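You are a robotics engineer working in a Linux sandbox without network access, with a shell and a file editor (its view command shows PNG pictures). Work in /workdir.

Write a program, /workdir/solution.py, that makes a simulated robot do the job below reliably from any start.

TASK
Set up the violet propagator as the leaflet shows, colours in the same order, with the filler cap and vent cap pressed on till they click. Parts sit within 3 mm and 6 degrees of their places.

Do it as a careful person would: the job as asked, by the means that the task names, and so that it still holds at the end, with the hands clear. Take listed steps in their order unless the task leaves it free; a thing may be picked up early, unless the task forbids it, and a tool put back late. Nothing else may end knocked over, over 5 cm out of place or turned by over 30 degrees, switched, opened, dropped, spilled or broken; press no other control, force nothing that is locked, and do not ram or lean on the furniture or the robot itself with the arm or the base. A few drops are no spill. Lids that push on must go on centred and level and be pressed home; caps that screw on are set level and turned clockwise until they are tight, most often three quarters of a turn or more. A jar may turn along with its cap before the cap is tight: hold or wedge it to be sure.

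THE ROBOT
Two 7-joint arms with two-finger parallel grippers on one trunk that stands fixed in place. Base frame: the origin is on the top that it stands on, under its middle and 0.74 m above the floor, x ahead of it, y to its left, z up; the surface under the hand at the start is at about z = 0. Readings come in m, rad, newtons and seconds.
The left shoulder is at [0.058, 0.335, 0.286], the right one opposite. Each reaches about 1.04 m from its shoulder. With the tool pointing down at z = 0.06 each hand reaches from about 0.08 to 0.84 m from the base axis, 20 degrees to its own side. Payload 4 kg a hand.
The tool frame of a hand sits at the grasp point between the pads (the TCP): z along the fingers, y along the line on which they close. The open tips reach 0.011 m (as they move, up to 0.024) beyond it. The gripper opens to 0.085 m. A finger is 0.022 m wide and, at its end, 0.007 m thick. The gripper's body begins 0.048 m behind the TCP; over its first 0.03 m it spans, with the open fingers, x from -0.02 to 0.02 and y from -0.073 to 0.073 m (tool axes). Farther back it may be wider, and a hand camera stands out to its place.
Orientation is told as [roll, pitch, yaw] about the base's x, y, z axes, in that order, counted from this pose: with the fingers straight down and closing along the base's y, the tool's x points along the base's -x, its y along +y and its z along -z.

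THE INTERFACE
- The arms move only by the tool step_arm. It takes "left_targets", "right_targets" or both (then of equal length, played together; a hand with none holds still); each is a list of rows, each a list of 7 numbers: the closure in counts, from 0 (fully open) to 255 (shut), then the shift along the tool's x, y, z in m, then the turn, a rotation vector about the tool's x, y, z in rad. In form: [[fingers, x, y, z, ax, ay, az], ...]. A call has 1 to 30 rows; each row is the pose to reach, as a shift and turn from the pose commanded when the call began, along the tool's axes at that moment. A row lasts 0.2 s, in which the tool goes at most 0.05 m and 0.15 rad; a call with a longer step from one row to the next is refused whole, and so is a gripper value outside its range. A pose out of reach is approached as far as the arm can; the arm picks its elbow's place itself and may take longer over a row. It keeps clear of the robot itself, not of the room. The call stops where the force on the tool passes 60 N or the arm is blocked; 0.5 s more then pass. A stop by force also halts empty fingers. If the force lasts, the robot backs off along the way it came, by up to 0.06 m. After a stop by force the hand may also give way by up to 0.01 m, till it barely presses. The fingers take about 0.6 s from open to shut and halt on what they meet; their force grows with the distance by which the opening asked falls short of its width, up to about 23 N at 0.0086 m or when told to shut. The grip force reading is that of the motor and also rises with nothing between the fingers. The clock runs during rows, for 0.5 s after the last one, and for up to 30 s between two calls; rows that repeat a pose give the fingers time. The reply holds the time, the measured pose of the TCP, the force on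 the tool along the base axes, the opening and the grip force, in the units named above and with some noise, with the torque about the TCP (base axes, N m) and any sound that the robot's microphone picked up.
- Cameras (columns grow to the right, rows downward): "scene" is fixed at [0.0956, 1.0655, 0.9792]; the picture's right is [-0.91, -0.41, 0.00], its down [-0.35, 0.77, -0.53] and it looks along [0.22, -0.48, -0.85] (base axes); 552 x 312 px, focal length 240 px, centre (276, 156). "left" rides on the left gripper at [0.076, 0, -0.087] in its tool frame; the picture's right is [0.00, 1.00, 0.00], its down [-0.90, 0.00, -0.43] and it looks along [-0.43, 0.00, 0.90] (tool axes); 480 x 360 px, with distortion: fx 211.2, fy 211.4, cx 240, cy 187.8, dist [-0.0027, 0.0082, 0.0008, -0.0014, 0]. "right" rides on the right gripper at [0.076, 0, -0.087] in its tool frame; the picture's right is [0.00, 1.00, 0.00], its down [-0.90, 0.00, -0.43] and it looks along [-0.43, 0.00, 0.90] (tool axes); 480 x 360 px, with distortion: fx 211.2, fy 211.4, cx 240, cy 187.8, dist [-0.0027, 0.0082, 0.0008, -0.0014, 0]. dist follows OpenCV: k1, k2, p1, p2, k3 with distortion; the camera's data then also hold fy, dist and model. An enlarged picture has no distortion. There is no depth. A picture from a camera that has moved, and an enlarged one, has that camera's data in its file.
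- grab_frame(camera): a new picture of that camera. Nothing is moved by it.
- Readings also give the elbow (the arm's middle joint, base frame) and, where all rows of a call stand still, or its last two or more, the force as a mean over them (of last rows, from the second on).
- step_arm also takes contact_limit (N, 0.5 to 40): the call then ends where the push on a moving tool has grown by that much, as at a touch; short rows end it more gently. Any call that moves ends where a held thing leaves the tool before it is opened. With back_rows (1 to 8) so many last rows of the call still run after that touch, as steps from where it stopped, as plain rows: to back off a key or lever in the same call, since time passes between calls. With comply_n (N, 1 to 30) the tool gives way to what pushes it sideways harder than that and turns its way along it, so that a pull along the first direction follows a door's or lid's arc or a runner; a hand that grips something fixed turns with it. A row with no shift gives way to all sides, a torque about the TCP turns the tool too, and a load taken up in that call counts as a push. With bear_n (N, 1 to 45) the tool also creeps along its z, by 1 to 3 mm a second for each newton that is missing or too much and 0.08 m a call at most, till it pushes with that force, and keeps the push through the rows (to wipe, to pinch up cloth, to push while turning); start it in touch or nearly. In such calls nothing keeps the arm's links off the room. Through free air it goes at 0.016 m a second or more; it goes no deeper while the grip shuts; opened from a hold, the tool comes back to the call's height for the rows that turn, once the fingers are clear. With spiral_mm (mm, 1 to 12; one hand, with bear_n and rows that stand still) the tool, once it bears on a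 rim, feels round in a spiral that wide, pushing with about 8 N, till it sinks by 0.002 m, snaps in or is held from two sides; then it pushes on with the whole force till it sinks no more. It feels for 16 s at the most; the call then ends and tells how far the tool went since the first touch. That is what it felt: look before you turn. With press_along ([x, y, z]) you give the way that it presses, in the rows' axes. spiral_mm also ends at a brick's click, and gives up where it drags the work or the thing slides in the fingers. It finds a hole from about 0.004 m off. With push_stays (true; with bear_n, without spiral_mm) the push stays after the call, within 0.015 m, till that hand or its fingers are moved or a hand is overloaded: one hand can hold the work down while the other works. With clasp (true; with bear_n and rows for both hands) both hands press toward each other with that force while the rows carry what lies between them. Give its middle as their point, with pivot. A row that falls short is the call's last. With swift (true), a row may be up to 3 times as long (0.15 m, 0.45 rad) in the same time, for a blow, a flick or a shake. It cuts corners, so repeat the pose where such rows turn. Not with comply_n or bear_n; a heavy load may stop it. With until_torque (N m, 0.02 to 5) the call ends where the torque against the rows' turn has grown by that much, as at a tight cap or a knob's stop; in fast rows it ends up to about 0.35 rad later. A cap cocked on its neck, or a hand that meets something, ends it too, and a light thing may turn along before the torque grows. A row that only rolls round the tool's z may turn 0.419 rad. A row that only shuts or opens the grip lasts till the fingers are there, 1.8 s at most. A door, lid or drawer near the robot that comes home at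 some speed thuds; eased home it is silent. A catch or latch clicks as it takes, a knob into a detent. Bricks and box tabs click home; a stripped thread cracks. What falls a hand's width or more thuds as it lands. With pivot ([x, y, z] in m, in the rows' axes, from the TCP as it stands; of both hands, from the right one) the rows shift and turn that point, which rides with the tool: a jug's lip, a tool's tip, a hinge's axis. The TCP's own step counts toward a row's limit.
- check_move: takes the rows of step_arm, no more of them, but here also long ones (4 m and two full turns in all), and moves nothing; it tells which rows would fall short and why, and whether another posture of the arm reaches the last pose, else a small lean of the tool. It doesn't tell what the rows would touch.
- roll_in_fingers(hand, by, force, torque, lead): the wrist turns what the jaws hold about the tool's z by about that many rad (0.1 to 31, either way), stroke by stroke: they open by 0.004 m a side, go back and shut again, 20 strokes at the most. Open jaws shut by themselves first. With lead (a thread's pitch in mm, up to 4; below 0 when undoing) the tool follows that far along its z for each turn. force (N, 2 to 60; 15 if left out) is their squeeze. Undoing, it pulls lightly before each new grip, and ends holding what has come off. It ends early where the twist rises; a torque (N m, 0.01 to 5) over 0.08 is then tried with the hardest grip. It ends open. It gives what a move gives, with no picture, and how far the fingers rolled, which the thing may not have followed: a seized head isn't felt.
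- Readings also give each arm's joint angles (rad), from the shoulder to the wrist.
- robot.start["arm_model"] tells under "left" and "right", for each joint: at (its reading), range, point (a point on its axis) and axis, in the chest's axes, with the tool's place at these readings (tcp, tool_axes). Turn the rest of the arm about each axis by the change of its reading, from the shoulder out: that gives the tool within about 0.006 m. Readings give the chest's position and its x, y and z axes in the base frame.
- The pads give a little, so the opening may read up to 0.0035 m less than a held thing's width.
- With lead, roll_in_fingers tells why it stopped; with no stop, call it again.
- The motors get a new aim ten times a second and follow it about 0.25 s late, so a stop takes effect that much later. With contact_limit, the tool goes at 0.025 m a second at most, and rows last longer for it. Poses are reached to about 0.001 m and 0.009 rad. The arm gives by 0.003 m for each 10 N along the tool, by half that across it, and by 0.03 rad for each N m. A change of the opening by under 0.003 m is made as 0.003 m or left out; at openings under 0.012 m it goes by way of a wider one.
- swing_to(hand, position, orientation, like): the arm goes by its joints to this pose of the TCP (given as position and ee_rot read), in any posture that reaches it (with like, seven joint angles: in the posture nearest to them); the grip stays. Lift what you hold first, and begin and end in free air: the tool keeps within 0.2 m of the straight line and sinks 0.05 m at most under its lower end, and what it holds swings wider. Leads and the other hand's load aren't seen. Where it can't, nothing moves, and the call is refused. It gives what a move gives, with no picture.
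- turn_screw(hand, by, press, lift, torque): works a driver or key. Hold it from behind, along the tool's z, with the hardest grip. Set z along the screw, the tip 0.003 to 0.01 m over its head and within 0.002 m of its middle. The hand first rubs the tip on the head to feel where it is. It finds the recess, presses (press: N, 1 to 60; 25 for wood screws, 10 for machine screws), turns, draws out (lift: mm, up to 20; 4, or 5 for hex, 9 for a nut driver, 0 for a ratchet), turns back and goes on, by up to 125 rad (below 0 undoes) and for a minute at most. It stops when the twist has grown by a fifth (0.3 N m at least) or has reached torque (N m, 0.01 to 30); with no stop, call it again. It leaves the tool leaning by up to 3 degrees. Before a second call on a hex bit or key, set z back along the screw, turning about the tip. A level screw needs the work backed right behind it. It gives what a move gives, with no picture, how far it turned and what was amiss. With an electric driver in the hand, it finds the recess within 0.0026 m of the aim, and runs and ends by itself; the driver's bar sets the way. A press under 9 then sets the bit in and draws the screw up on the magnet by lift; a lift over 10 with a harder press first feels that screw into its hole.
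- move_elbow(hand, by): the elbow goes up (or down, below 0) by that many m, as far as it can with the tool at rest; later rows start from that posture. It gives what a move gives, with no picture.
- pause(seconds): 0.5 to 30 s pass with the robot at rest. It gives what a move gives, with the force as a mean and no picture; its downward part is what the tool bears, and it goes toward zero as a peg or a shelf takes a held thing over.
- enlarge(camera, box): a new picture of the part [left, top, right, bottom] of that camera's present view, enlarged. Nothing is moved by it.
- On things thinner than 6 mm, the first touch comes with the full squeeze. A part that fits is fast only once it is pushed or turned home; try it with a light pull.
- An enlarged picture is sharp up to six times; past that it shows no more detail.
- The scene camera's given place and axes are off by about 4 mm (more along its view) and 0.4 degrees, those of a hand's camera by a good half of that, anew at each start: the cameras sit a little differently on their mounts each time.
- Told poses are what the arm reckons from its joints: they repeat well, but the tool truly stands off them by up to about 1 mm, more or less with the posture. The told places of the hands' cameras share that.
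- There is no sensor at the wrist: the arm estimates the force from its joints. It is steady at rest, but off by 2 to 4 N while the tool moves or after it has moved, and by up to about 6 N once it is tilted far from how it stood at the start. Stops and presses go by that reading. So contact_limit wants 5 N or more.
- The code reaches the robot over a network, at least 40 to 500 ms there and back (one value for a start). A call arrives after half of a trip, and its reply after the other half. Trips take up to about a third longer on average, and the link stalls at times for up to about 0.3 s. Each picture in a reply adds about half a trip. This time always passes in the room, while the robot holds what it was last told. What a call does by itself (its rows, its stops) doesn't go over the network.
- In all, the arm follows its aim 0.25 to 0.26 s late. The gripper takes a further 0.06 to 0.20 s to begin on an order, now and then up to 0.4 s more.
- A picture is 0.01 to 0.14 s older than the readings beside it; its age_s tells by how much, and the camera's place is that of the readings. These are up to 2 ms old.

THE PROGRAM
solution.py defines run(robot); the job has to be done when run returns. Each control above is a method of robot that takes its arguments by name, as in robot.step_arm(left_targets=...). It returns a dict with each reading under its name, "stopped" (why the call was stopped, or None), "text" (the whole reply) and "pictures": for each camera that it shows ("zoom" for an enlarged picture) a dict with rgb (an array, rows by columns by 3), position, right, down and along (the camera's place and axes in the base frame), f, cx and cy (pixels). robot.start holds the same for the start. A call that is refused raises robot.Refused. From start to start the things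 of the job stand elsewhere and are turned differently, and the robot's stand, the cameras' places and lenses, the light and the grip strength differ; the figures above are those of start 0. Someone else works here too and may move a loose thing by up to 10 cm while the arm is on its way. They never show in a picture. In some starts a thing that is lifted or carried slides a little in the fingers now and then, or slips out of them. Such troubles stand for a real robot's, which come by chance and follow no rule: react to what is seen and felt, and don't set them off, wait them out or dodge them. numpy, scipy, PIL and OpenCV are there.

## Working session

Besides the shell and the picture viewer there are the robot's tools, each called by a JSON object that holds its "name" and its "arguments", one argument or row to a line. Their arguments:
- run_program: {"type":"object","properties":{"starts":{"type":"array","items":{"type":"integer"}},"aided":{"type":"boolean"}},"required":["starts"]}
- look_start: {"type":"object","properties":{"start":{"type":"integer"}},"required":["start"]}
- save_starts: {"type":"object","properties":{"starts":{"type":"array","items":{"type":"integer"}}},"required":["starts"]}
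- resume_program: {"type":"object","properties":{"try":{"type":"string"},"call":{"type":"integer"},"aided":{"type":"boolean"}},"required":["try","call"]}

Start 0 reads:
t: 0.0
left_position: [0.4293, 0.6182, 0.2873]
left_ee_rot: [0.0, 0.0, 0.0]
left_wrist_force: [0.0, 0.0, 0.0]
left_wrist_torque: [0.0, 0.0, 0.0]
left_gripper_width: 0.0853
left_grip_force: 0.1
left_joint angles: [-0.396, 0.408, 0.408, 1.429, -0.162, 1.337, -2.33]
left_elbow: [0.2139, 0.401, 0.671]
right_position: [0.3754, 0.019, 0.3459]
right_ee_rot: [0.003, 0.0, -0.004]
right_wrist_force: [0.0, 0.0, 0.0]
right_wrist_torque: [0.0, 0.0, 0.0]
right_gripper_width: 0.0853
right_grip_force: 0.0
right_joint angles: [0.88, 0.379, 0.077, 1.26, -0.031, 1.501, 2.332]
right_elbow: [0.163, -0.213, 0.6769]
chest position: [-0.0, 0.0001, 0.286]
chest axes: [[1.0, 0.0, 0.0], [0.0, 1.0, 0.0], [0.0, 0.0, 1.0]]
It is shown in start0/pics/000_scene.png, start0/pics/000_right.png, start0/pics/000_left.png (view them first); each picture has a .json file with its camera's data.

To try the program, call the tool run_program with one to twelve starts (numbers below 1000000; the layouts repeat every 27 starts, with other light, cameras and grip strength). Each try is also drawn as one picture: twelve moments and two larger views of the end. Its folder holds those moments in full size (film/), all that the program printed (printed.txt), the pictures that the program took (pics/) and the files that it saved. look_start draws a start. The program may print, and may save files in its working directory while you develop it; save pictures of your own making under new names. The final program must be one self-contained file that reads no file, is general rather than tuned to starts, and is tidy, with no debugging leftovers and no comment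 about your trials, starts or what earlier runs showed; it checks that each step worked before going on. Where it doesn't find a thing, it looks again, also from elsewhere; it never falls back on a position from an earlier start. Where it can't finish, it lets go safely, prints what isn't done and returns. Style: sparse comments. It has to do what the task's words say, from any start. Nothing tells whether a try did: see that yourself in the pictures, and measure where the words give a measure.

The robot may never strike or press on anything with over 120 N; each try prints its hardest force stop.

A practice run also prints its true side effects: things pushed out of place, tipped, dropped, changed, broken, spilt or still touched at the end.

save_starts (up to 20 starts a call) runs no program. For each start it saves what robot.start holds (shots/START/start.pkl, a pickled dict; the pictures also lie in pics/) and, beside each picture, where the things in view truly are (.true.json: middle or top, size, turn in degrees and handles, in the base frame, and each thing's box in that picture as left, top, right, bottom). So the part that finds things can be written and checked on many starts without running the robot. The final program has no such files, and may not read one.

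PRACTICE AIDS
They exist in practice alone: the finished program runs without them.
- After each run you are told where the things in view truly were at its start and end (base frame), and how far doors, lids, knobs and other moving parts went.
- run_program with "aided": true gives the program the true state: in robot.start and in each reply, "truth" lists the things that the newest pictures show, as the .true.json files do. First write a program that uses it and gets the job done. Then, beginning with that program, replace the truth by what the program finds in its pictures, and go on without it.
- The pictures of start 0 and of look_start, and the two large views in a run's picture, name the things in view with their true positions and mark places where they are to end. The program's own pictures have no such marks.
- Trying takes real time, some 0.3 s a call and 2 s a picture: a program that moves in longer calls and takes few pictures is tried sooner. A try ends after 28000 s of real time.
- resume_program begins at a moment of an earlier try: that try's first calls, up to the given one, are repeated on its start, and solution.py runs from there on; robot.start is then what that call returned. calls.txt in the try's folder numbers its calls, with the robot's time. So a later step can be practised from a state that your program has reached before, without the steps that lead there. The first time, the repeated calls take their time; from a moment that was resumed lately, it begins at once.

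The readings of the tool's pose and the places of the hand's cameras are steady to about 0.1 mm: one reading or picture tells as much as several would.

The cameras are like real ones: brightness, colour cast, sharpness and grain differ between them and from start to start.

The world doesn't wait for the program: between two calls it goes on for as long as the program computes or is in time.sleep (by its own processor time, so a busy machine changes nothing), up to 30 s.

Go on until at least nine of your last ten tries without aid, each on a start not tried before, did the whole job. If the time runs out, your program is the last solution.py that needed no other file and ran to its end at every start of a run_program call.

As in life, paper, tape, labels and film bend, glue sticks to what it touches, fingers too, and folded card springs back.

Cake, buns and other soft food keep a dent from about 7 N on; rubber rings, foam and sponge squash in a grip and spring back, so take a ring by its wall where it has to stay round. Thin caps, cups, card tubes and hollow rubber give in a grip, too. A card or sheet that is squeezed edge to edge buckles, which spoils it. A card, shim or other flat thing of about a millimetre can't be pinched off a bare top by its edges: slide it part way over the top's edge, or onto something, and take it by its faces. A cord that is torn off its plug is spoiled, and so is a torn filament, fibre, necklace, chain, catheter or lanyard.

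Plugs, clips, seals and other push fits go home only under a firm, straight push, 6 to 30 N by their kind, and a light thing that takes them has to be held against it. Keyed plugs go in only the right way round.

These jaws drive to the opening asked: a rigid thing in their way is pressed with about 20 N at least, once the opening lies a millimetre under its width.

```bash
cd /workdir; ls -laR . | head -50; cat start0/pics/*.json; nproc; free -g; python3 -V; pip list 2>/dev/null
```

```text
.:
total 16
drwxr-xr-x  4 agent agent 4096 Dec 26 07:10 .
drwxr-xr-x 22 root  root  4096 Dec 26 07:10 ..
drwxr-xr-x  2 agent agent 4096 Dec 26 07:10 pics
drwxr-xr-x  3 agent agent 4096 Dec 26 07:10 start0

./pics:
total 8
drwxr-xr-x 2 agent agent 4096 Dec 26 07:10 .
drwxr-xr-x 4 agent agent 4096 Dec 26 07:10 ..

./start0:
total 12
drwxr-xr-x 3 agent agent 4096 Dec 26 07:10 .
drwxr-xr-x 4 agent agent 4096 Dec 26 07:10 ..
drwxr-xr-x 2 agent agent 4096 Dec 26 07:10 pics

./start0/pics:
total 716
drwxr-xr-x 2 agent agent   4096 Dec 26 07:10 .
drwxr-xr-x 3 agent agent   4096 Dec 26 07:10 ..
-rw-r--r-- 1 agent agent    271 Jan  1  1970 000_left.json
-rw-r--r-- 1 agent agent 215946 Jan  1  1970 000_left.png
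-rw-r--r-- 1 agent agent    272 Jan  1  1970 000_right.json
-rw-r--r-- 1 agent agent 243154 Jan  1  1970 000_right.png
-rw-r--r-- 1 agent agent    199 Jan  1  1970 000_scene.json
-rw-r--r-- 1 agent agent 249376 Jan  1  1970 000_scene.png
{"position": [0.353, 0.6175, 0.3746], "right": [0.0011, 1.0, 0.0011], "down": [0.9024, -0.0015, 0.431], "along": [0.431, 0.0005, -0.9024], "f": 211.2, "cx": 240.0, "cy": 187.8, "fy": 211.4, "dist": [-0.0027, 0.0082, 0.0008, -0.0014, 0], "model": "radial", "age_s": 0.034}{"position": [0.3001, 0.019, 0.4333], "right": [0.004, 1.0, 0.0043], "down": [0.9023, -0.0055, 0.4312], "along": [0.4312, 0.0021, -0.9023], "f": 211.2, "cx": 240.0, "cy": 187.8, "fy": 211.4, "dist": [-0.0027, 0.0082, 0.0008, -0.0014, 0], "model": "radial", "age_s": 0.036}{"position": [0.0956, 1.0655, 0.9792], "right": [-0.9114, -0.4115, 0.0], "down": [-0.3497, 0.7745, -0.5271], "along": [0.2169, -0.4804, -0.8498], "f": 239.7, "cx": 276.0, "cy": 156.0, "age_s": 0.062}2
               total        used        free      shared  buff/cache   available
Mem:               3           0           3           0           0           3
Swap:              0           0           0
Python 3.13.15
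```

View /workdir/start0/pics/000_scene.png

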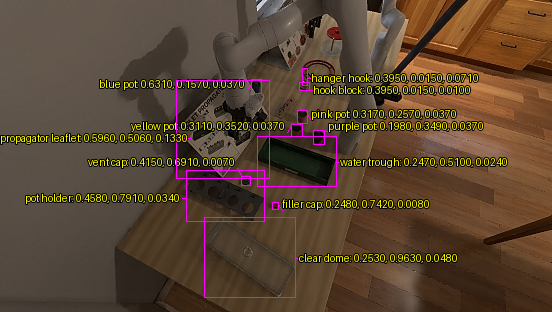

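View /workdir/start0/pics/000_right.png

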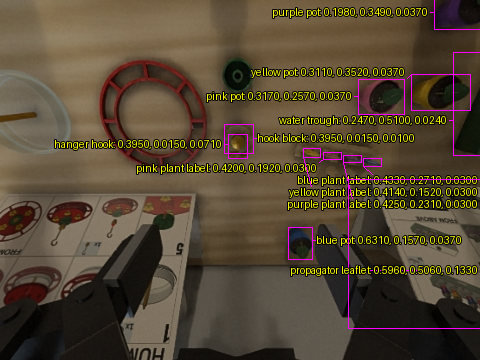

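View /workdir/start0/pics/000_left.png

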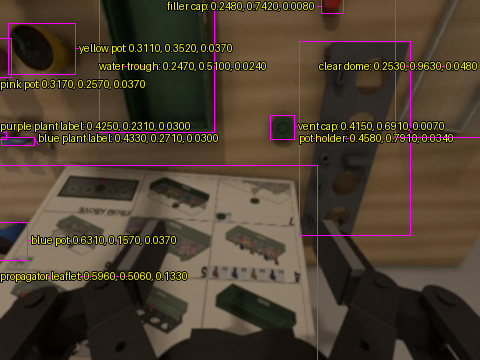

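{"name": "save_starts", "arguments": {
  "starts": [0,1,2,3,4,5,6,7,8,9,10,11,12,13,14,15,16,17,18,19]
}}

```text
shots/0: start.pkl, pics/000_scene.true.json, pics/000_right.true.json, pics/000_left.true.json
shots/1: start.pkl, pics/000_scene.true.json, pics/000_right.true.json, pics/000_left.true.json
shots/2: start.pkl, pics/000_scene.true.json, pics/000_right.true.json, pics/000_left.true.json
shots/3: start.pkl, pics/000_scene.true.json, pics/000_right.true.json, pics/000_left.true.json
shots/4: start.pkl, pics/000_scene.true.json, pics/000_right.true.json, pics/000_left.true.json
shots/5: start.pkl, pics/000_scene.true.json, pics/000_right.true.json, pics/000_left.true.json
shots/6: start.pkl, pics/000_scene.true.json, pics/000_right.true.json, pics/000_left.true.json
shots/7: start.pkl, pics/000_scene.true.json, pics/000_right.true.json, pics/000_left.true.json
shots/8: start.pkl, pics/000_scene.true.json, pics/000_right.true.json, pics/000_left.true.json
shots/9: start.pkl, pics/000_scene.true.json, pics/000_right.true.json, pics/000_left.true.json
shots/10: start.pkl, pics/000_scene.true.json, pics/000_right.true.json, pics/000_left.true.json
shots/11: start.pkl, pics/000_scene.true.json, pics/000_right.true.json, pics/000_left.true.json
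shots/12: start.pkl, pics/000_scene.true.json, pics/000_right.true.json, pics/000_left.true.json
shots/13: start.pkl, pics/000_scene.true.json, pics/000_right.true.json, pics/000_left.true.json
shots/14: start.pkl, pics/000_scene.true.json, pics/000_right.true.json, pics/000_left.true.json
shots/15: start.pkl, pics/000_scene.true.json, pics/000_right.true.json, pics/000_left.true.json
shots/16: start.pkl, pics/000_scene.true.json, pics/000_right.true.json, pics/000_left.true.json
shots/17: start.pkl, pics/000_scene.true.json, pics/000_right.true.json, pics/000_left.true.json
shots/18: start.pkl, pics/000_scene.true.json, pics/000_right.true.json, pics/000_left.true.json
shots/19: start.pkl, pics/000_scene.true.json, pics/000_right.true.json, pics/000_left.true.json
```

```bash
cd /workdir; python3 -c "
import numpy, scipy, cv2, PIL; print(numpy.__version__, scipy.__version__, cv2.__version__, PIL.__version__)
import pkgutil; print(sorted(m.name for m in pkgutil.iter_modules() if not m.name.startswith('_'))[:400])"; ls -R shots | head -40
```

```text
2.3.5 1.16.1 4.12.0 12.3.0
['OpenGL', 'PIL', 'abc', 'absl', 'antigravity', 'argparse', 'array', 'ast', 'asyncio', 'base64', 'bdb', 'binascii', 'bisect', 'bz2', 'cProfile', 'calendar', 'cmath', 'cmd', 'code', 'codecs', 'codeop', 'collections', 'colorsys', 'compileall', 'concurrent', 'configparser', 'contextlib', 'contextvars', 'copy', 'copyreg', 'csv', 'ctypes', 'curses', 'cv2', 'dataclasses', 'datetime', 'dbm', 'decimal', 'difflib', 'dis', 'doctest', 'email', 'encodings', 'ensurepip', 'enum', 'etils', 'fcntl', 'filecmp', 'fileinput', 'fnmatch', 'fractions', 'fsspec', 'ftplib', 'functools', 'genericpath', 'getopt', 'getpass', 'gettext', 'glfw', 'glob', 'graphlib', 'grp', 'gzip', 'hashlib', 'heapq', 'hmac', 'html', 'http', 'idlelib',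 'imaplib', 'importlib', 'importlib_resources', 'inspect', 'io', 'ipaddress', 'json', 'keyword', 'linecache', 'locale', 'logging', 'lzma', 'mailbox', 'math', 'mimetypes', 'mmap', 'modulefinder', 'mujoco', 'multiprocessing', 'netrc', 'ntpath', 'nturl2path', 'numbers', 'numpy', 'opcode', 'operator', 'optparse', 'os', 'pathlib', 'pdb', 'pickle', 'pickletools', 'pkgutil', 'platform', 'plistlib', 'poplib', 'posixpath', 'pprint', 'profile', 'pstats', 'pty', 'py_compile', 'pyclbr', 'pydoc', 'pydoc_data', 'pyexpat', 'queue', 'quopri', 'random', 're', 'readline', 'reprlib', 'resource', 'rlcompleter', 'robot_link', 'runpy', 'sched', 'scipy', 'secrets', 'select', 'selectors', 'shelve', 'shlex', 'shutil', 'signal', 'site', 'smtplib', 'socket', 'socketserver', 'sqlite3', 'sre_compile', 'sre_constants', 'sre_parse', 'ssl', 'stat', 'statistics', 'string', 'stringprep', 'struct', 'subprocess', 'symtable', 'sysconfig', 'syslog', 'tabnanny', 'tarfile', 'tempfile', 'termios', 'test', 'textwrap', 'this', 'threading', 'timeit', 'tkinter', 'token', 'tokenize', 'tomllib', 'trace', 'traceback', 'tracemalloc', 'tty', 'turtle', 'turtledemo', 'types', 'typing', 'typing_extensions', 'unicodedata', 'unittest', 'urllib', 'uuid', 'venv', 'warnings', 'wave', 'weakref', 'webbrowser', 'wsgiref', 'xml', 'xmlrpc', 'xxlimited', 'xxlimited_35', 'xxsubtype', 'zipapp', 'zipfile', 'zipimport', 'zipp', 'zlib', 'zoneinfo']
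shots:
0
1
10
11
12
13
14
15
16
17
18
19
2
3
4
5
6
7
8
9

shots/0:
pics
start.pkl

shots/0/pics:
000_left.json
000_left.png
000_left.true.json
000_right.json
000_right.png
000_right.true.json
000_scene.json
000_scene.png
000_scene.true.json

shots/1:
pics
start.pkl
```

```bash
cd /workdir; cat shots/0/pics/000_scene.true.json; echo; cat shots/0/pics/000_right.true.json; echo; python3 -c "
import pickle
s=pickle.load(open('shots/0/start.pkl','rb'))
for k,v in s.items():
    if k=='pictures':
        for c,p in v.items(): print(c,{a:(b if a!='rgb' else b.shape) for a,b in p.items()})
    else: print(k,repr(v))
"
```

```text
{"time_s": 0.0, "things": [{"name": "water trough", "centre": [0.247, 0.51, 0.024], "size": [0.336, 0.12, 0.048], "yaw": -179.0, "tilt": 0, "foot_top_z": [0.0, 0.048], "box": [257, 136, 336, 186]}, {"name": "pot holder", "centre": [0.458, 0.791, 0.034], "size": [0.318, 0.102, 0.068], "yaw": -1.0, "tilt": 0, "foot_top_z": [0.0, 0.068], "box": [186, 170, 264, 221]}, {"name": "pink pot", "centre": [0.317, 0.257, 0.037], "size": [0.052, 0.052, 0.074], "yaw": 30.0, "tilt": 0, "foot_top_z": [0.0, 0.074], "box": [297, 110, 307, 123]}, {"name": "pink plant label", "centre": [0.42, 0.192, 0.03], "size": [0.026, 0.002, 0.044], "yaw": -99.0, "tilt": 1, "foot_top_z": [0.008, 0.052]}, {"name": "blue pot", "centre": [0.631, 0.157, 0.037], "size": [0.052, 0.052, 0.074], "yaw": -62.0, "tilt": 0, "foot_top_z": [0.0, 0.074], "box": [251, 79, 261, 93]}, {"name": "blue plant label", "centre": [0.433, 0.271, 0.03], "size": [0.026, 0.002, 0.044], "yaw": -99.0, "tilt": 1, "foot_top_z": [0.008, 0.052]}, {"name": "yellow pot", "centre": [0.311, 0.352, 0.037], "size": [0.052, 0.052, 0.074], "yaw": -43.0, "tilt": 0, "foot_top_z": [0.0, 0.074], "box": [291, 124, 302, 136]}, {"name":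 "yellow plant label", "centre": [0.414, 0.152, 0.03], "size": [0.026, 0.002, 0.044], "yaw": -99.0, "tilt": 1, "foot_top_z": [0.008, 0.052]}, {"name": "purple pot", "centre": [0.198, 0.349, 0.037], "size": [0.052, 0.052, 0.074], "yaw": -34.0, "tilt": 0, "foot_top_z": [0.0, 0.074], "box": [313, 130, 324, 144]}, {"name": "purple plant label", "centre": [0.425, 0.231, 0.03], "size": [0.026, 0.002, 0.044], "yaw": -99.0, "tilt": 1, "foot_top_z": [0.008, 0.052]}, {"name": "clear dome", "centre": [0.253, 0.963, 0.048], "size": [0.328, 0.112, 0.095], "yaw": -8.0, "tilt": 0, "foot_top_z": [0.0, 0.095], "box": [204, 217, 295, 297]}, {"name": "filler cap", "centre": [0.248, 0.742, 0.008], "size": [0.024, 0.024, 0.016], "yaw": -116.0, "tilt": 0, "foot_top_z": [0.0, 0.016], "box": [272, 202, 278, 209]}, {"name": "vent cap", "centre": [0.415, 0.691, 0.007], "size": [0.038, 0.038, 0.013], "yaw": -111.0, "tilt": 0, "foot_top_z": [0.0, 0.013], "box": [241, 176, 250, 185]}, {"name": "propagator leaflet", "centre": [0.596, 0.506, 0.133], "size": [0.42, 0.193, 0.265], "yaw": -94.0, "tilt": 0, "foot_top_z": [0.0, 0.265], "box": [176, 80, 269, 178]}, {"name": "hanger hook", "centre": [0.395, 0.015, 0.071], "size": [0.031, 0.025, 0.117], "yaw": -90.0, "tilt": 0, "foot_top_z": [0.012, 0.129], "box": [302, 68, 307, 85]}, {"name": "hook block", "centre": [0.395, 0.015, 0.01], "size": [0.056, 0.056, 0.02], "yaw": -90.0, "tilt": 0, "foot_top_z": [0.0, 0.02], "box": [299, 82, 309, 90]}]}
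{"time_s": 0.0, "things": [{"name": "water trough", "centre": [0.247, 0.51, 0.024], "size": [0.336, 0.12, 0.048], "yaw": -179.0, "tilt": 0, "foot_top_z": [0.0, 0.048], "box": [453, 52, 497, 155]}, {"name": "pot holder", "centre": [0.458, 0.791, 0.034], "size": [0.318, 0.102, 0.068], "yaw": -1.0, "tilt": 0, "foot_top_z": [0.0, 0.068]}, {"name": "pink pot", "centre": [0.317, 0.257, 0.037], "size": [0.052, 0.052, 0.074], "yaw": 30.0, "tilt": 0, "foot_top_z": [0.0, 0.074], "box": [358, 79, 404, 114]}, {"name": "pink plant label", "centre": [0.42, 0.192, 0.03], "size": [0.026, 0.002, 0.044], "yaw": -99.0, "tilt": 1, "foot_top_z": [0.008, 0.052], "box": [323, 152, 341, 159]}, {"name": "blue pot", "centre": [0.631, 0.157, 0.037], "size": [0.052, 0.052, 0.074], "yaw": -62.0, "tilt": 0, "foot_top_z": [0.0, 0.074], "box": [288, 227, 312, 259]}, {"name": "blue plant label", "centre": [0.433, 0.271, 0.03], "size": [0.026, 0.002, 0.044], "yaw": -99.0, "tilt": 1, "foot_top_z": [0.008, 0.052], "box": [363, 158, 381, 166]}, {"name": "yellow pot", "centre": [0.311, 0.352, 0.037], "size": [0.052, 0.052, 0.074], "yaw": -43.0, "tilt": 0, "foot_top_z": [0.0, 0.074], "box": [411, 74, 470, 110]}, {"name": "yellow plant label", "centre": [0.414, 0.152, 0.03], "size": [0.026, 0.002, 0.044], "yaw": -99.0, "tilt": 1, "foot_top_z": [0.008, 0.052], "box": [303, 148, 320, 157]}, {"name": "purple pot", "centre": [0.198, 0.349, 0.037], "size": [0.052, 0.052, 0.074], "yaw": -34.0, "tilt": 0, "foot_top_z": [0.0, 0.074], "box": [434, -6, 500, 29]}, {"name": "purple plant label", "centre": [0.425, 0.231, 0.03], "size": [0.026, 0.002, 0.044], "yaw": -99.0, "tilt": 1, "foot_top_z": [0.008, 0.052], "box": [343, 155, 361, 162]}, {"name": "clear dome", "centre": [0.253, 0.963, 0.048], "size": [0.328, 0.112, 0.095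], "yaw": -8.0, "tilt": 0, "foot_top_z": [0.0, 0.095]}, {"name": "filler cap", "centre": [0.248, 0.742, 0.008], "size": [0.024, 0.024, 0.016], "yaw": -116.0, "tilt": 0, "foot_top_z": [0.0, 0.016]}, {"name": "vent cap", "centre": [0.415, 0.691, 0.007], "size": [0.038, 0.038, 0.013], "yaw": -111.0, "tilt": 0, "foot_top_z": [0.0, 0.013]}, {"name": "propagator leaflet", "centre": [0.596, 0.506, 0.133], "size": [0.42, 0.193, 0.265], "yaw": -94.0, "tilt": 0, "foot_top_z": [0.0, 0.265], "box": [348, 179, 497, 328]}, {"name": "hanger hook", "centre": [0.395, 0.015, 0.071], "size": [0.031, 0.025, 0.117], "yaw": -90.0, "tilt": 0, "foot_top_z": [0.012, 0.129], "box": [228, 134, 247, 158]}, {"name": "hook block", "centre": [0.395, 0.015, 0.01], "size": [0.056, 0.056, 0.02], "yaw": -90.0, "tilt": 0, "foot_top_z": [0.0, 0.02], "box": [224, 124, 253, 153]}]}
stopped None
text 't: 0.0\nleft_position: [0.4293, 0.6182, 0.2873]\nleft_ee_rot: [0.0, 0.0, 0.0]\nleft_wrist_force: [0.0, 0.0, 0.0]\nleft_wrist_torque: [0.0, 0.0, 0.0]\nleft_gripper_width: 0.0853\nleft_grip_force: 0.1\nleft_joint angles: [-0.396, 0.408, 0.408, 1.429, -0.162, 1.337, -2.33]\nleft_elbow: [0.2139, 0.401, 0.671]\nright_position: [0.3754, 0.019, 0.3459]\nright_ee_rot: [0.003, 0.0, -0.004]\nright_wrist_force: [0.0, 0.0, 0.0]\nright_wrist_torque: [0.0, 0.0, 0.0]\nright_gripper_width: 0.0853\nright_grip_force: 0.0\nright_joint angles: [0.88, 0.379, 0.077, 1.26, -0.031, 1.501, 2.332]\nright_elbow: [0.163, -0.213, 0.6769]\nchest position: [-0.0, 0.0001, 0.286]\nchest axes: [[1.0, 0.0, 0.0], [0.0, 1.0, 0.0], [0.0, 0.0, 1.0]]'
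t 0.0
left_position [0.4293, 0.6182, 0.2873]
left_ee_rot [0.0, 0.0, 0.0]
left_wrist_force [0.0, 0.0, 0.0]
left_wrist_torque [0.0, 0.0, 0.0]
left_gripper_width 0.0853
left_grip_force 0.1
left_joint angles [-0.396, 0.408, 0.408, 1.429, -0.162, 1.337, -2.33]
left_elbow [0.2139, 0.401, 0.671]
right_position [0.3754, 0.019, 0.3459]
right_ee_rot [0.003, 0.0, -0.004]
right_wrist_force [0.0, 0.0, 0.0]
right_wrist_torque [0.0, 0.0, 0.0]
right_gripper_width 0.0853
right_grip_force 0.0
right_joint angles [0.88, 0.379, 0.077, 1.26, -0.031, 1.501, 2.332]
right_elbow [0.163, -0.213, 0.6769]
chest position [-0.0, 0.0001, 0.286]
chest axes [[1.0, 0.0, 0.0], [0.0, 1.0, 0.0], [0.0, 0.0, 1.0]]
scene {'position': array([0.0956, 1.0655, 0.9792]), 'right': array([-0.9114, -0.4115,  0.    ]), 'down': array([-0.3497,  0.7745, -0.5271]), 'along': array([ 0.2169, -0.4804, -0.8498]), 'f': 239.7, 'cx': 276.0, 'cy': 156.0, 'age_s': 0.062, 'rgb': (312, 552, 3)}
right {'position': array([0.3001, 0.019 , 0.4333]), 'right': array([0.004 , 1.    , 0.0043]), 'down': array([ 0.9023, -0.0055,  0.4312]), 'along': array([ 0.4312,  0.0021, -0.9023]), 'f': 211.2, 'cx': 240.0, 'cy': 187.8, 'fy': 211.4, 'dist': array([-0.0027,  0.0082,  0.0008, -0.0014,  0.    ]), 'model': 'radial', 'age_s': 0.036, 'rgb': (360, 480, 3)}
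left {'position': array([0.353 , 0.6175, 0.3746]), 'right': array([0.0011, 1.    , 0.0011]), 'down': array([ 0.9024, -0.0015,  0.431 ]), 'along': array([ 4.310e-01,  5.000e-04, -9.024e-01]), 'f': 211.2, 'cx': 240.0, 'cy': 187.8, 'fy': 211.4, 'dist': array([-0.0027,  0.0082,  0.0008, -0.0014,  0.    ]), 'model': 'radial', 'age_s': 0.034, 'rgb': (360, 480, 3)}
arm_model {'left': {'at': [-0.39549, 0.40911, 0.40911, 1.42995, -0.16319, 1.33622, -2.32914], 'range': [[-3.05433, 3.05433], [-2.19911, 2.19911], [-3.05433, 3.05433], [0.03491, 2.53073], [-3.05433, 3.05433], [-2.04204, 2.04204], [-3.05433, 3.05433]], 'point': [[0.06, 0.33, -0.1283], [0.0579, 0.335, 0.0], [0.1327, 0.3731, 0.1931], [0.2143, 0.4008, 0.3851], [0.3581, 0.5435, 0.3356], [0.4291, 0.6182, 0.311], [0.4292, 0.6181, 0.1435]], 'axis': [[0.0, 0.0, -1.0], [-0.3852, 0.9228, 0.0], [0.367, 0.1532, 0.9175], [-0.6903, 0.706, 0.1582], [0.6689, 0.7061, -0.2325], [-0.7259, 0.6878, 0.0002], [-0.0001, 0.0002, -1.0]], 'slides': [False, False, False, False, False, False, False], 'tcp': [0.4292, 0.6181, 0.0015], 'tool_axes': [[-1.0, 0.0, 0.0001], [0.0, 1.0, 0.0002], [-0.0001, 0.0002, -1.0]]}, 'right': {'at': [0.88052, 0.37786, 0.07697, 1.26083, -0.03089, 1.50098, 2.33159], 'range': [[-3.05433, 3.05433], [-2.19911, 2.19911], [-3.05433, 3.05433], [0.03491, 2.53073], [-3.05433, 3.05433], [-2.04204, 2.04204], [-3.05433, 3.05433]], 'point': [[0.06, -0.33, -0.1283], [0.0641, -0.3334, 0.0], [0.1185, -0.2776, 0.1956], [0.1633, -0.2134, 0.3909], [0.3025, -0.0588, 0.3768], [0.3755, 0.0177, 0.3697], [0.3754, 0.0184, 0.2023]], 'axis': [[0.0, 0.0, 1.0], [-0.7711, 0.6368, 0.0], [-0.235, -0.2845, -0.9294], [-0.7233, 0.69, -0.0284], [-0.6901, -0.7206, 0.0668], [-0.7221, 0.6918, 0.0024], [-0.0002, -0.0037, 1.0]], 'slides': [False, False, False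, False, False, False, False], 'tcp': [0.3755, 0.019, 0.0602], 'tool_axes': [[-1.0, 0.0031, -0.0002], [0.0031, 1.0, 0.0037], [0.0002, 0.0037, -1.0]]}}
```

{"name": "save_starts", "arguments": {
  "starts": [20,21,22,23,24,25,26,27,28,29,30,31,32,33,34,35,36,37,38,39]
}}

```text
shots/20: start.pkl, pics/000_scene.true.json, pics/000_right.true.json, pics/000_left.true.json
shots/21: start.pkl, pics/000_scene.true.json, pics/000_right.true.json, pics/000_left.true.json
shots/22: start.pkl, pics/000_scene.true.json, pics/000_right.true.json, pics/000_left.true.json
shots/23: start.pkl, pics/000_scene.true.json, pics/000_right.true.json, pics/000_left.true.json
shots/24: start.pkl, pics/000_scene.true.json, pics/000_right.true.json, pics/000_left.true.json
shots/25: start.pkl, pics/000_scene.true.json, pics/000_right.true.json, pics/000_left.true.json
start 26: the simulator could not run this start; take another
shots/27: start.pkl, pics/000_scene.true.json, pics/000_right.true.json, pics/000_left.true.json
shots/28: start.pkl, pics/000_scene.true.json, pics/000_right.true.json, pics/000_left.true.json
shots/29: start.pkl, pics/000_scene.true.json, pics/000_right.true.json, pics/000_left.true.json
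shots/30: start.pkl, pics/000_scene.true.json, pics/000_right.true.json, pics/000_left.true.json
shots/31: start.pkl, pics/000_scene.true.json, pics/000_right.true.json, pics/000_left.true.json
shots/32: start.pkl, pics/000_scene.true.json, pics/000_right.true.json, pics/000_left.true.json
shots/33: start.pkl, pics/000_scene.true.json, pics/000_right.true.json, pics/000_left.true.json
shots/34: start.pkl, pics/000_scene.true.json, pics/000_right.true.json, pics/000_left.true.json
shots/35: start.pkl, pics/000_scene.true.json, pics/000_right.true.json, pics/000_left.true.json
shots/36: start.pkl, pics/000_scene.true.json, pics/000_right.true.json, pics/000_left.true.json
shots/37: start.pkl, pics/000_scene.true.json, pics/000_right.true.json, pics/000_left.true.json
shots/38: start.pkl, pics/000_scene.true.json, pics/000_right.true.json, pics/000_left.true.json
start 39: the simulator could not run this start; take another
```

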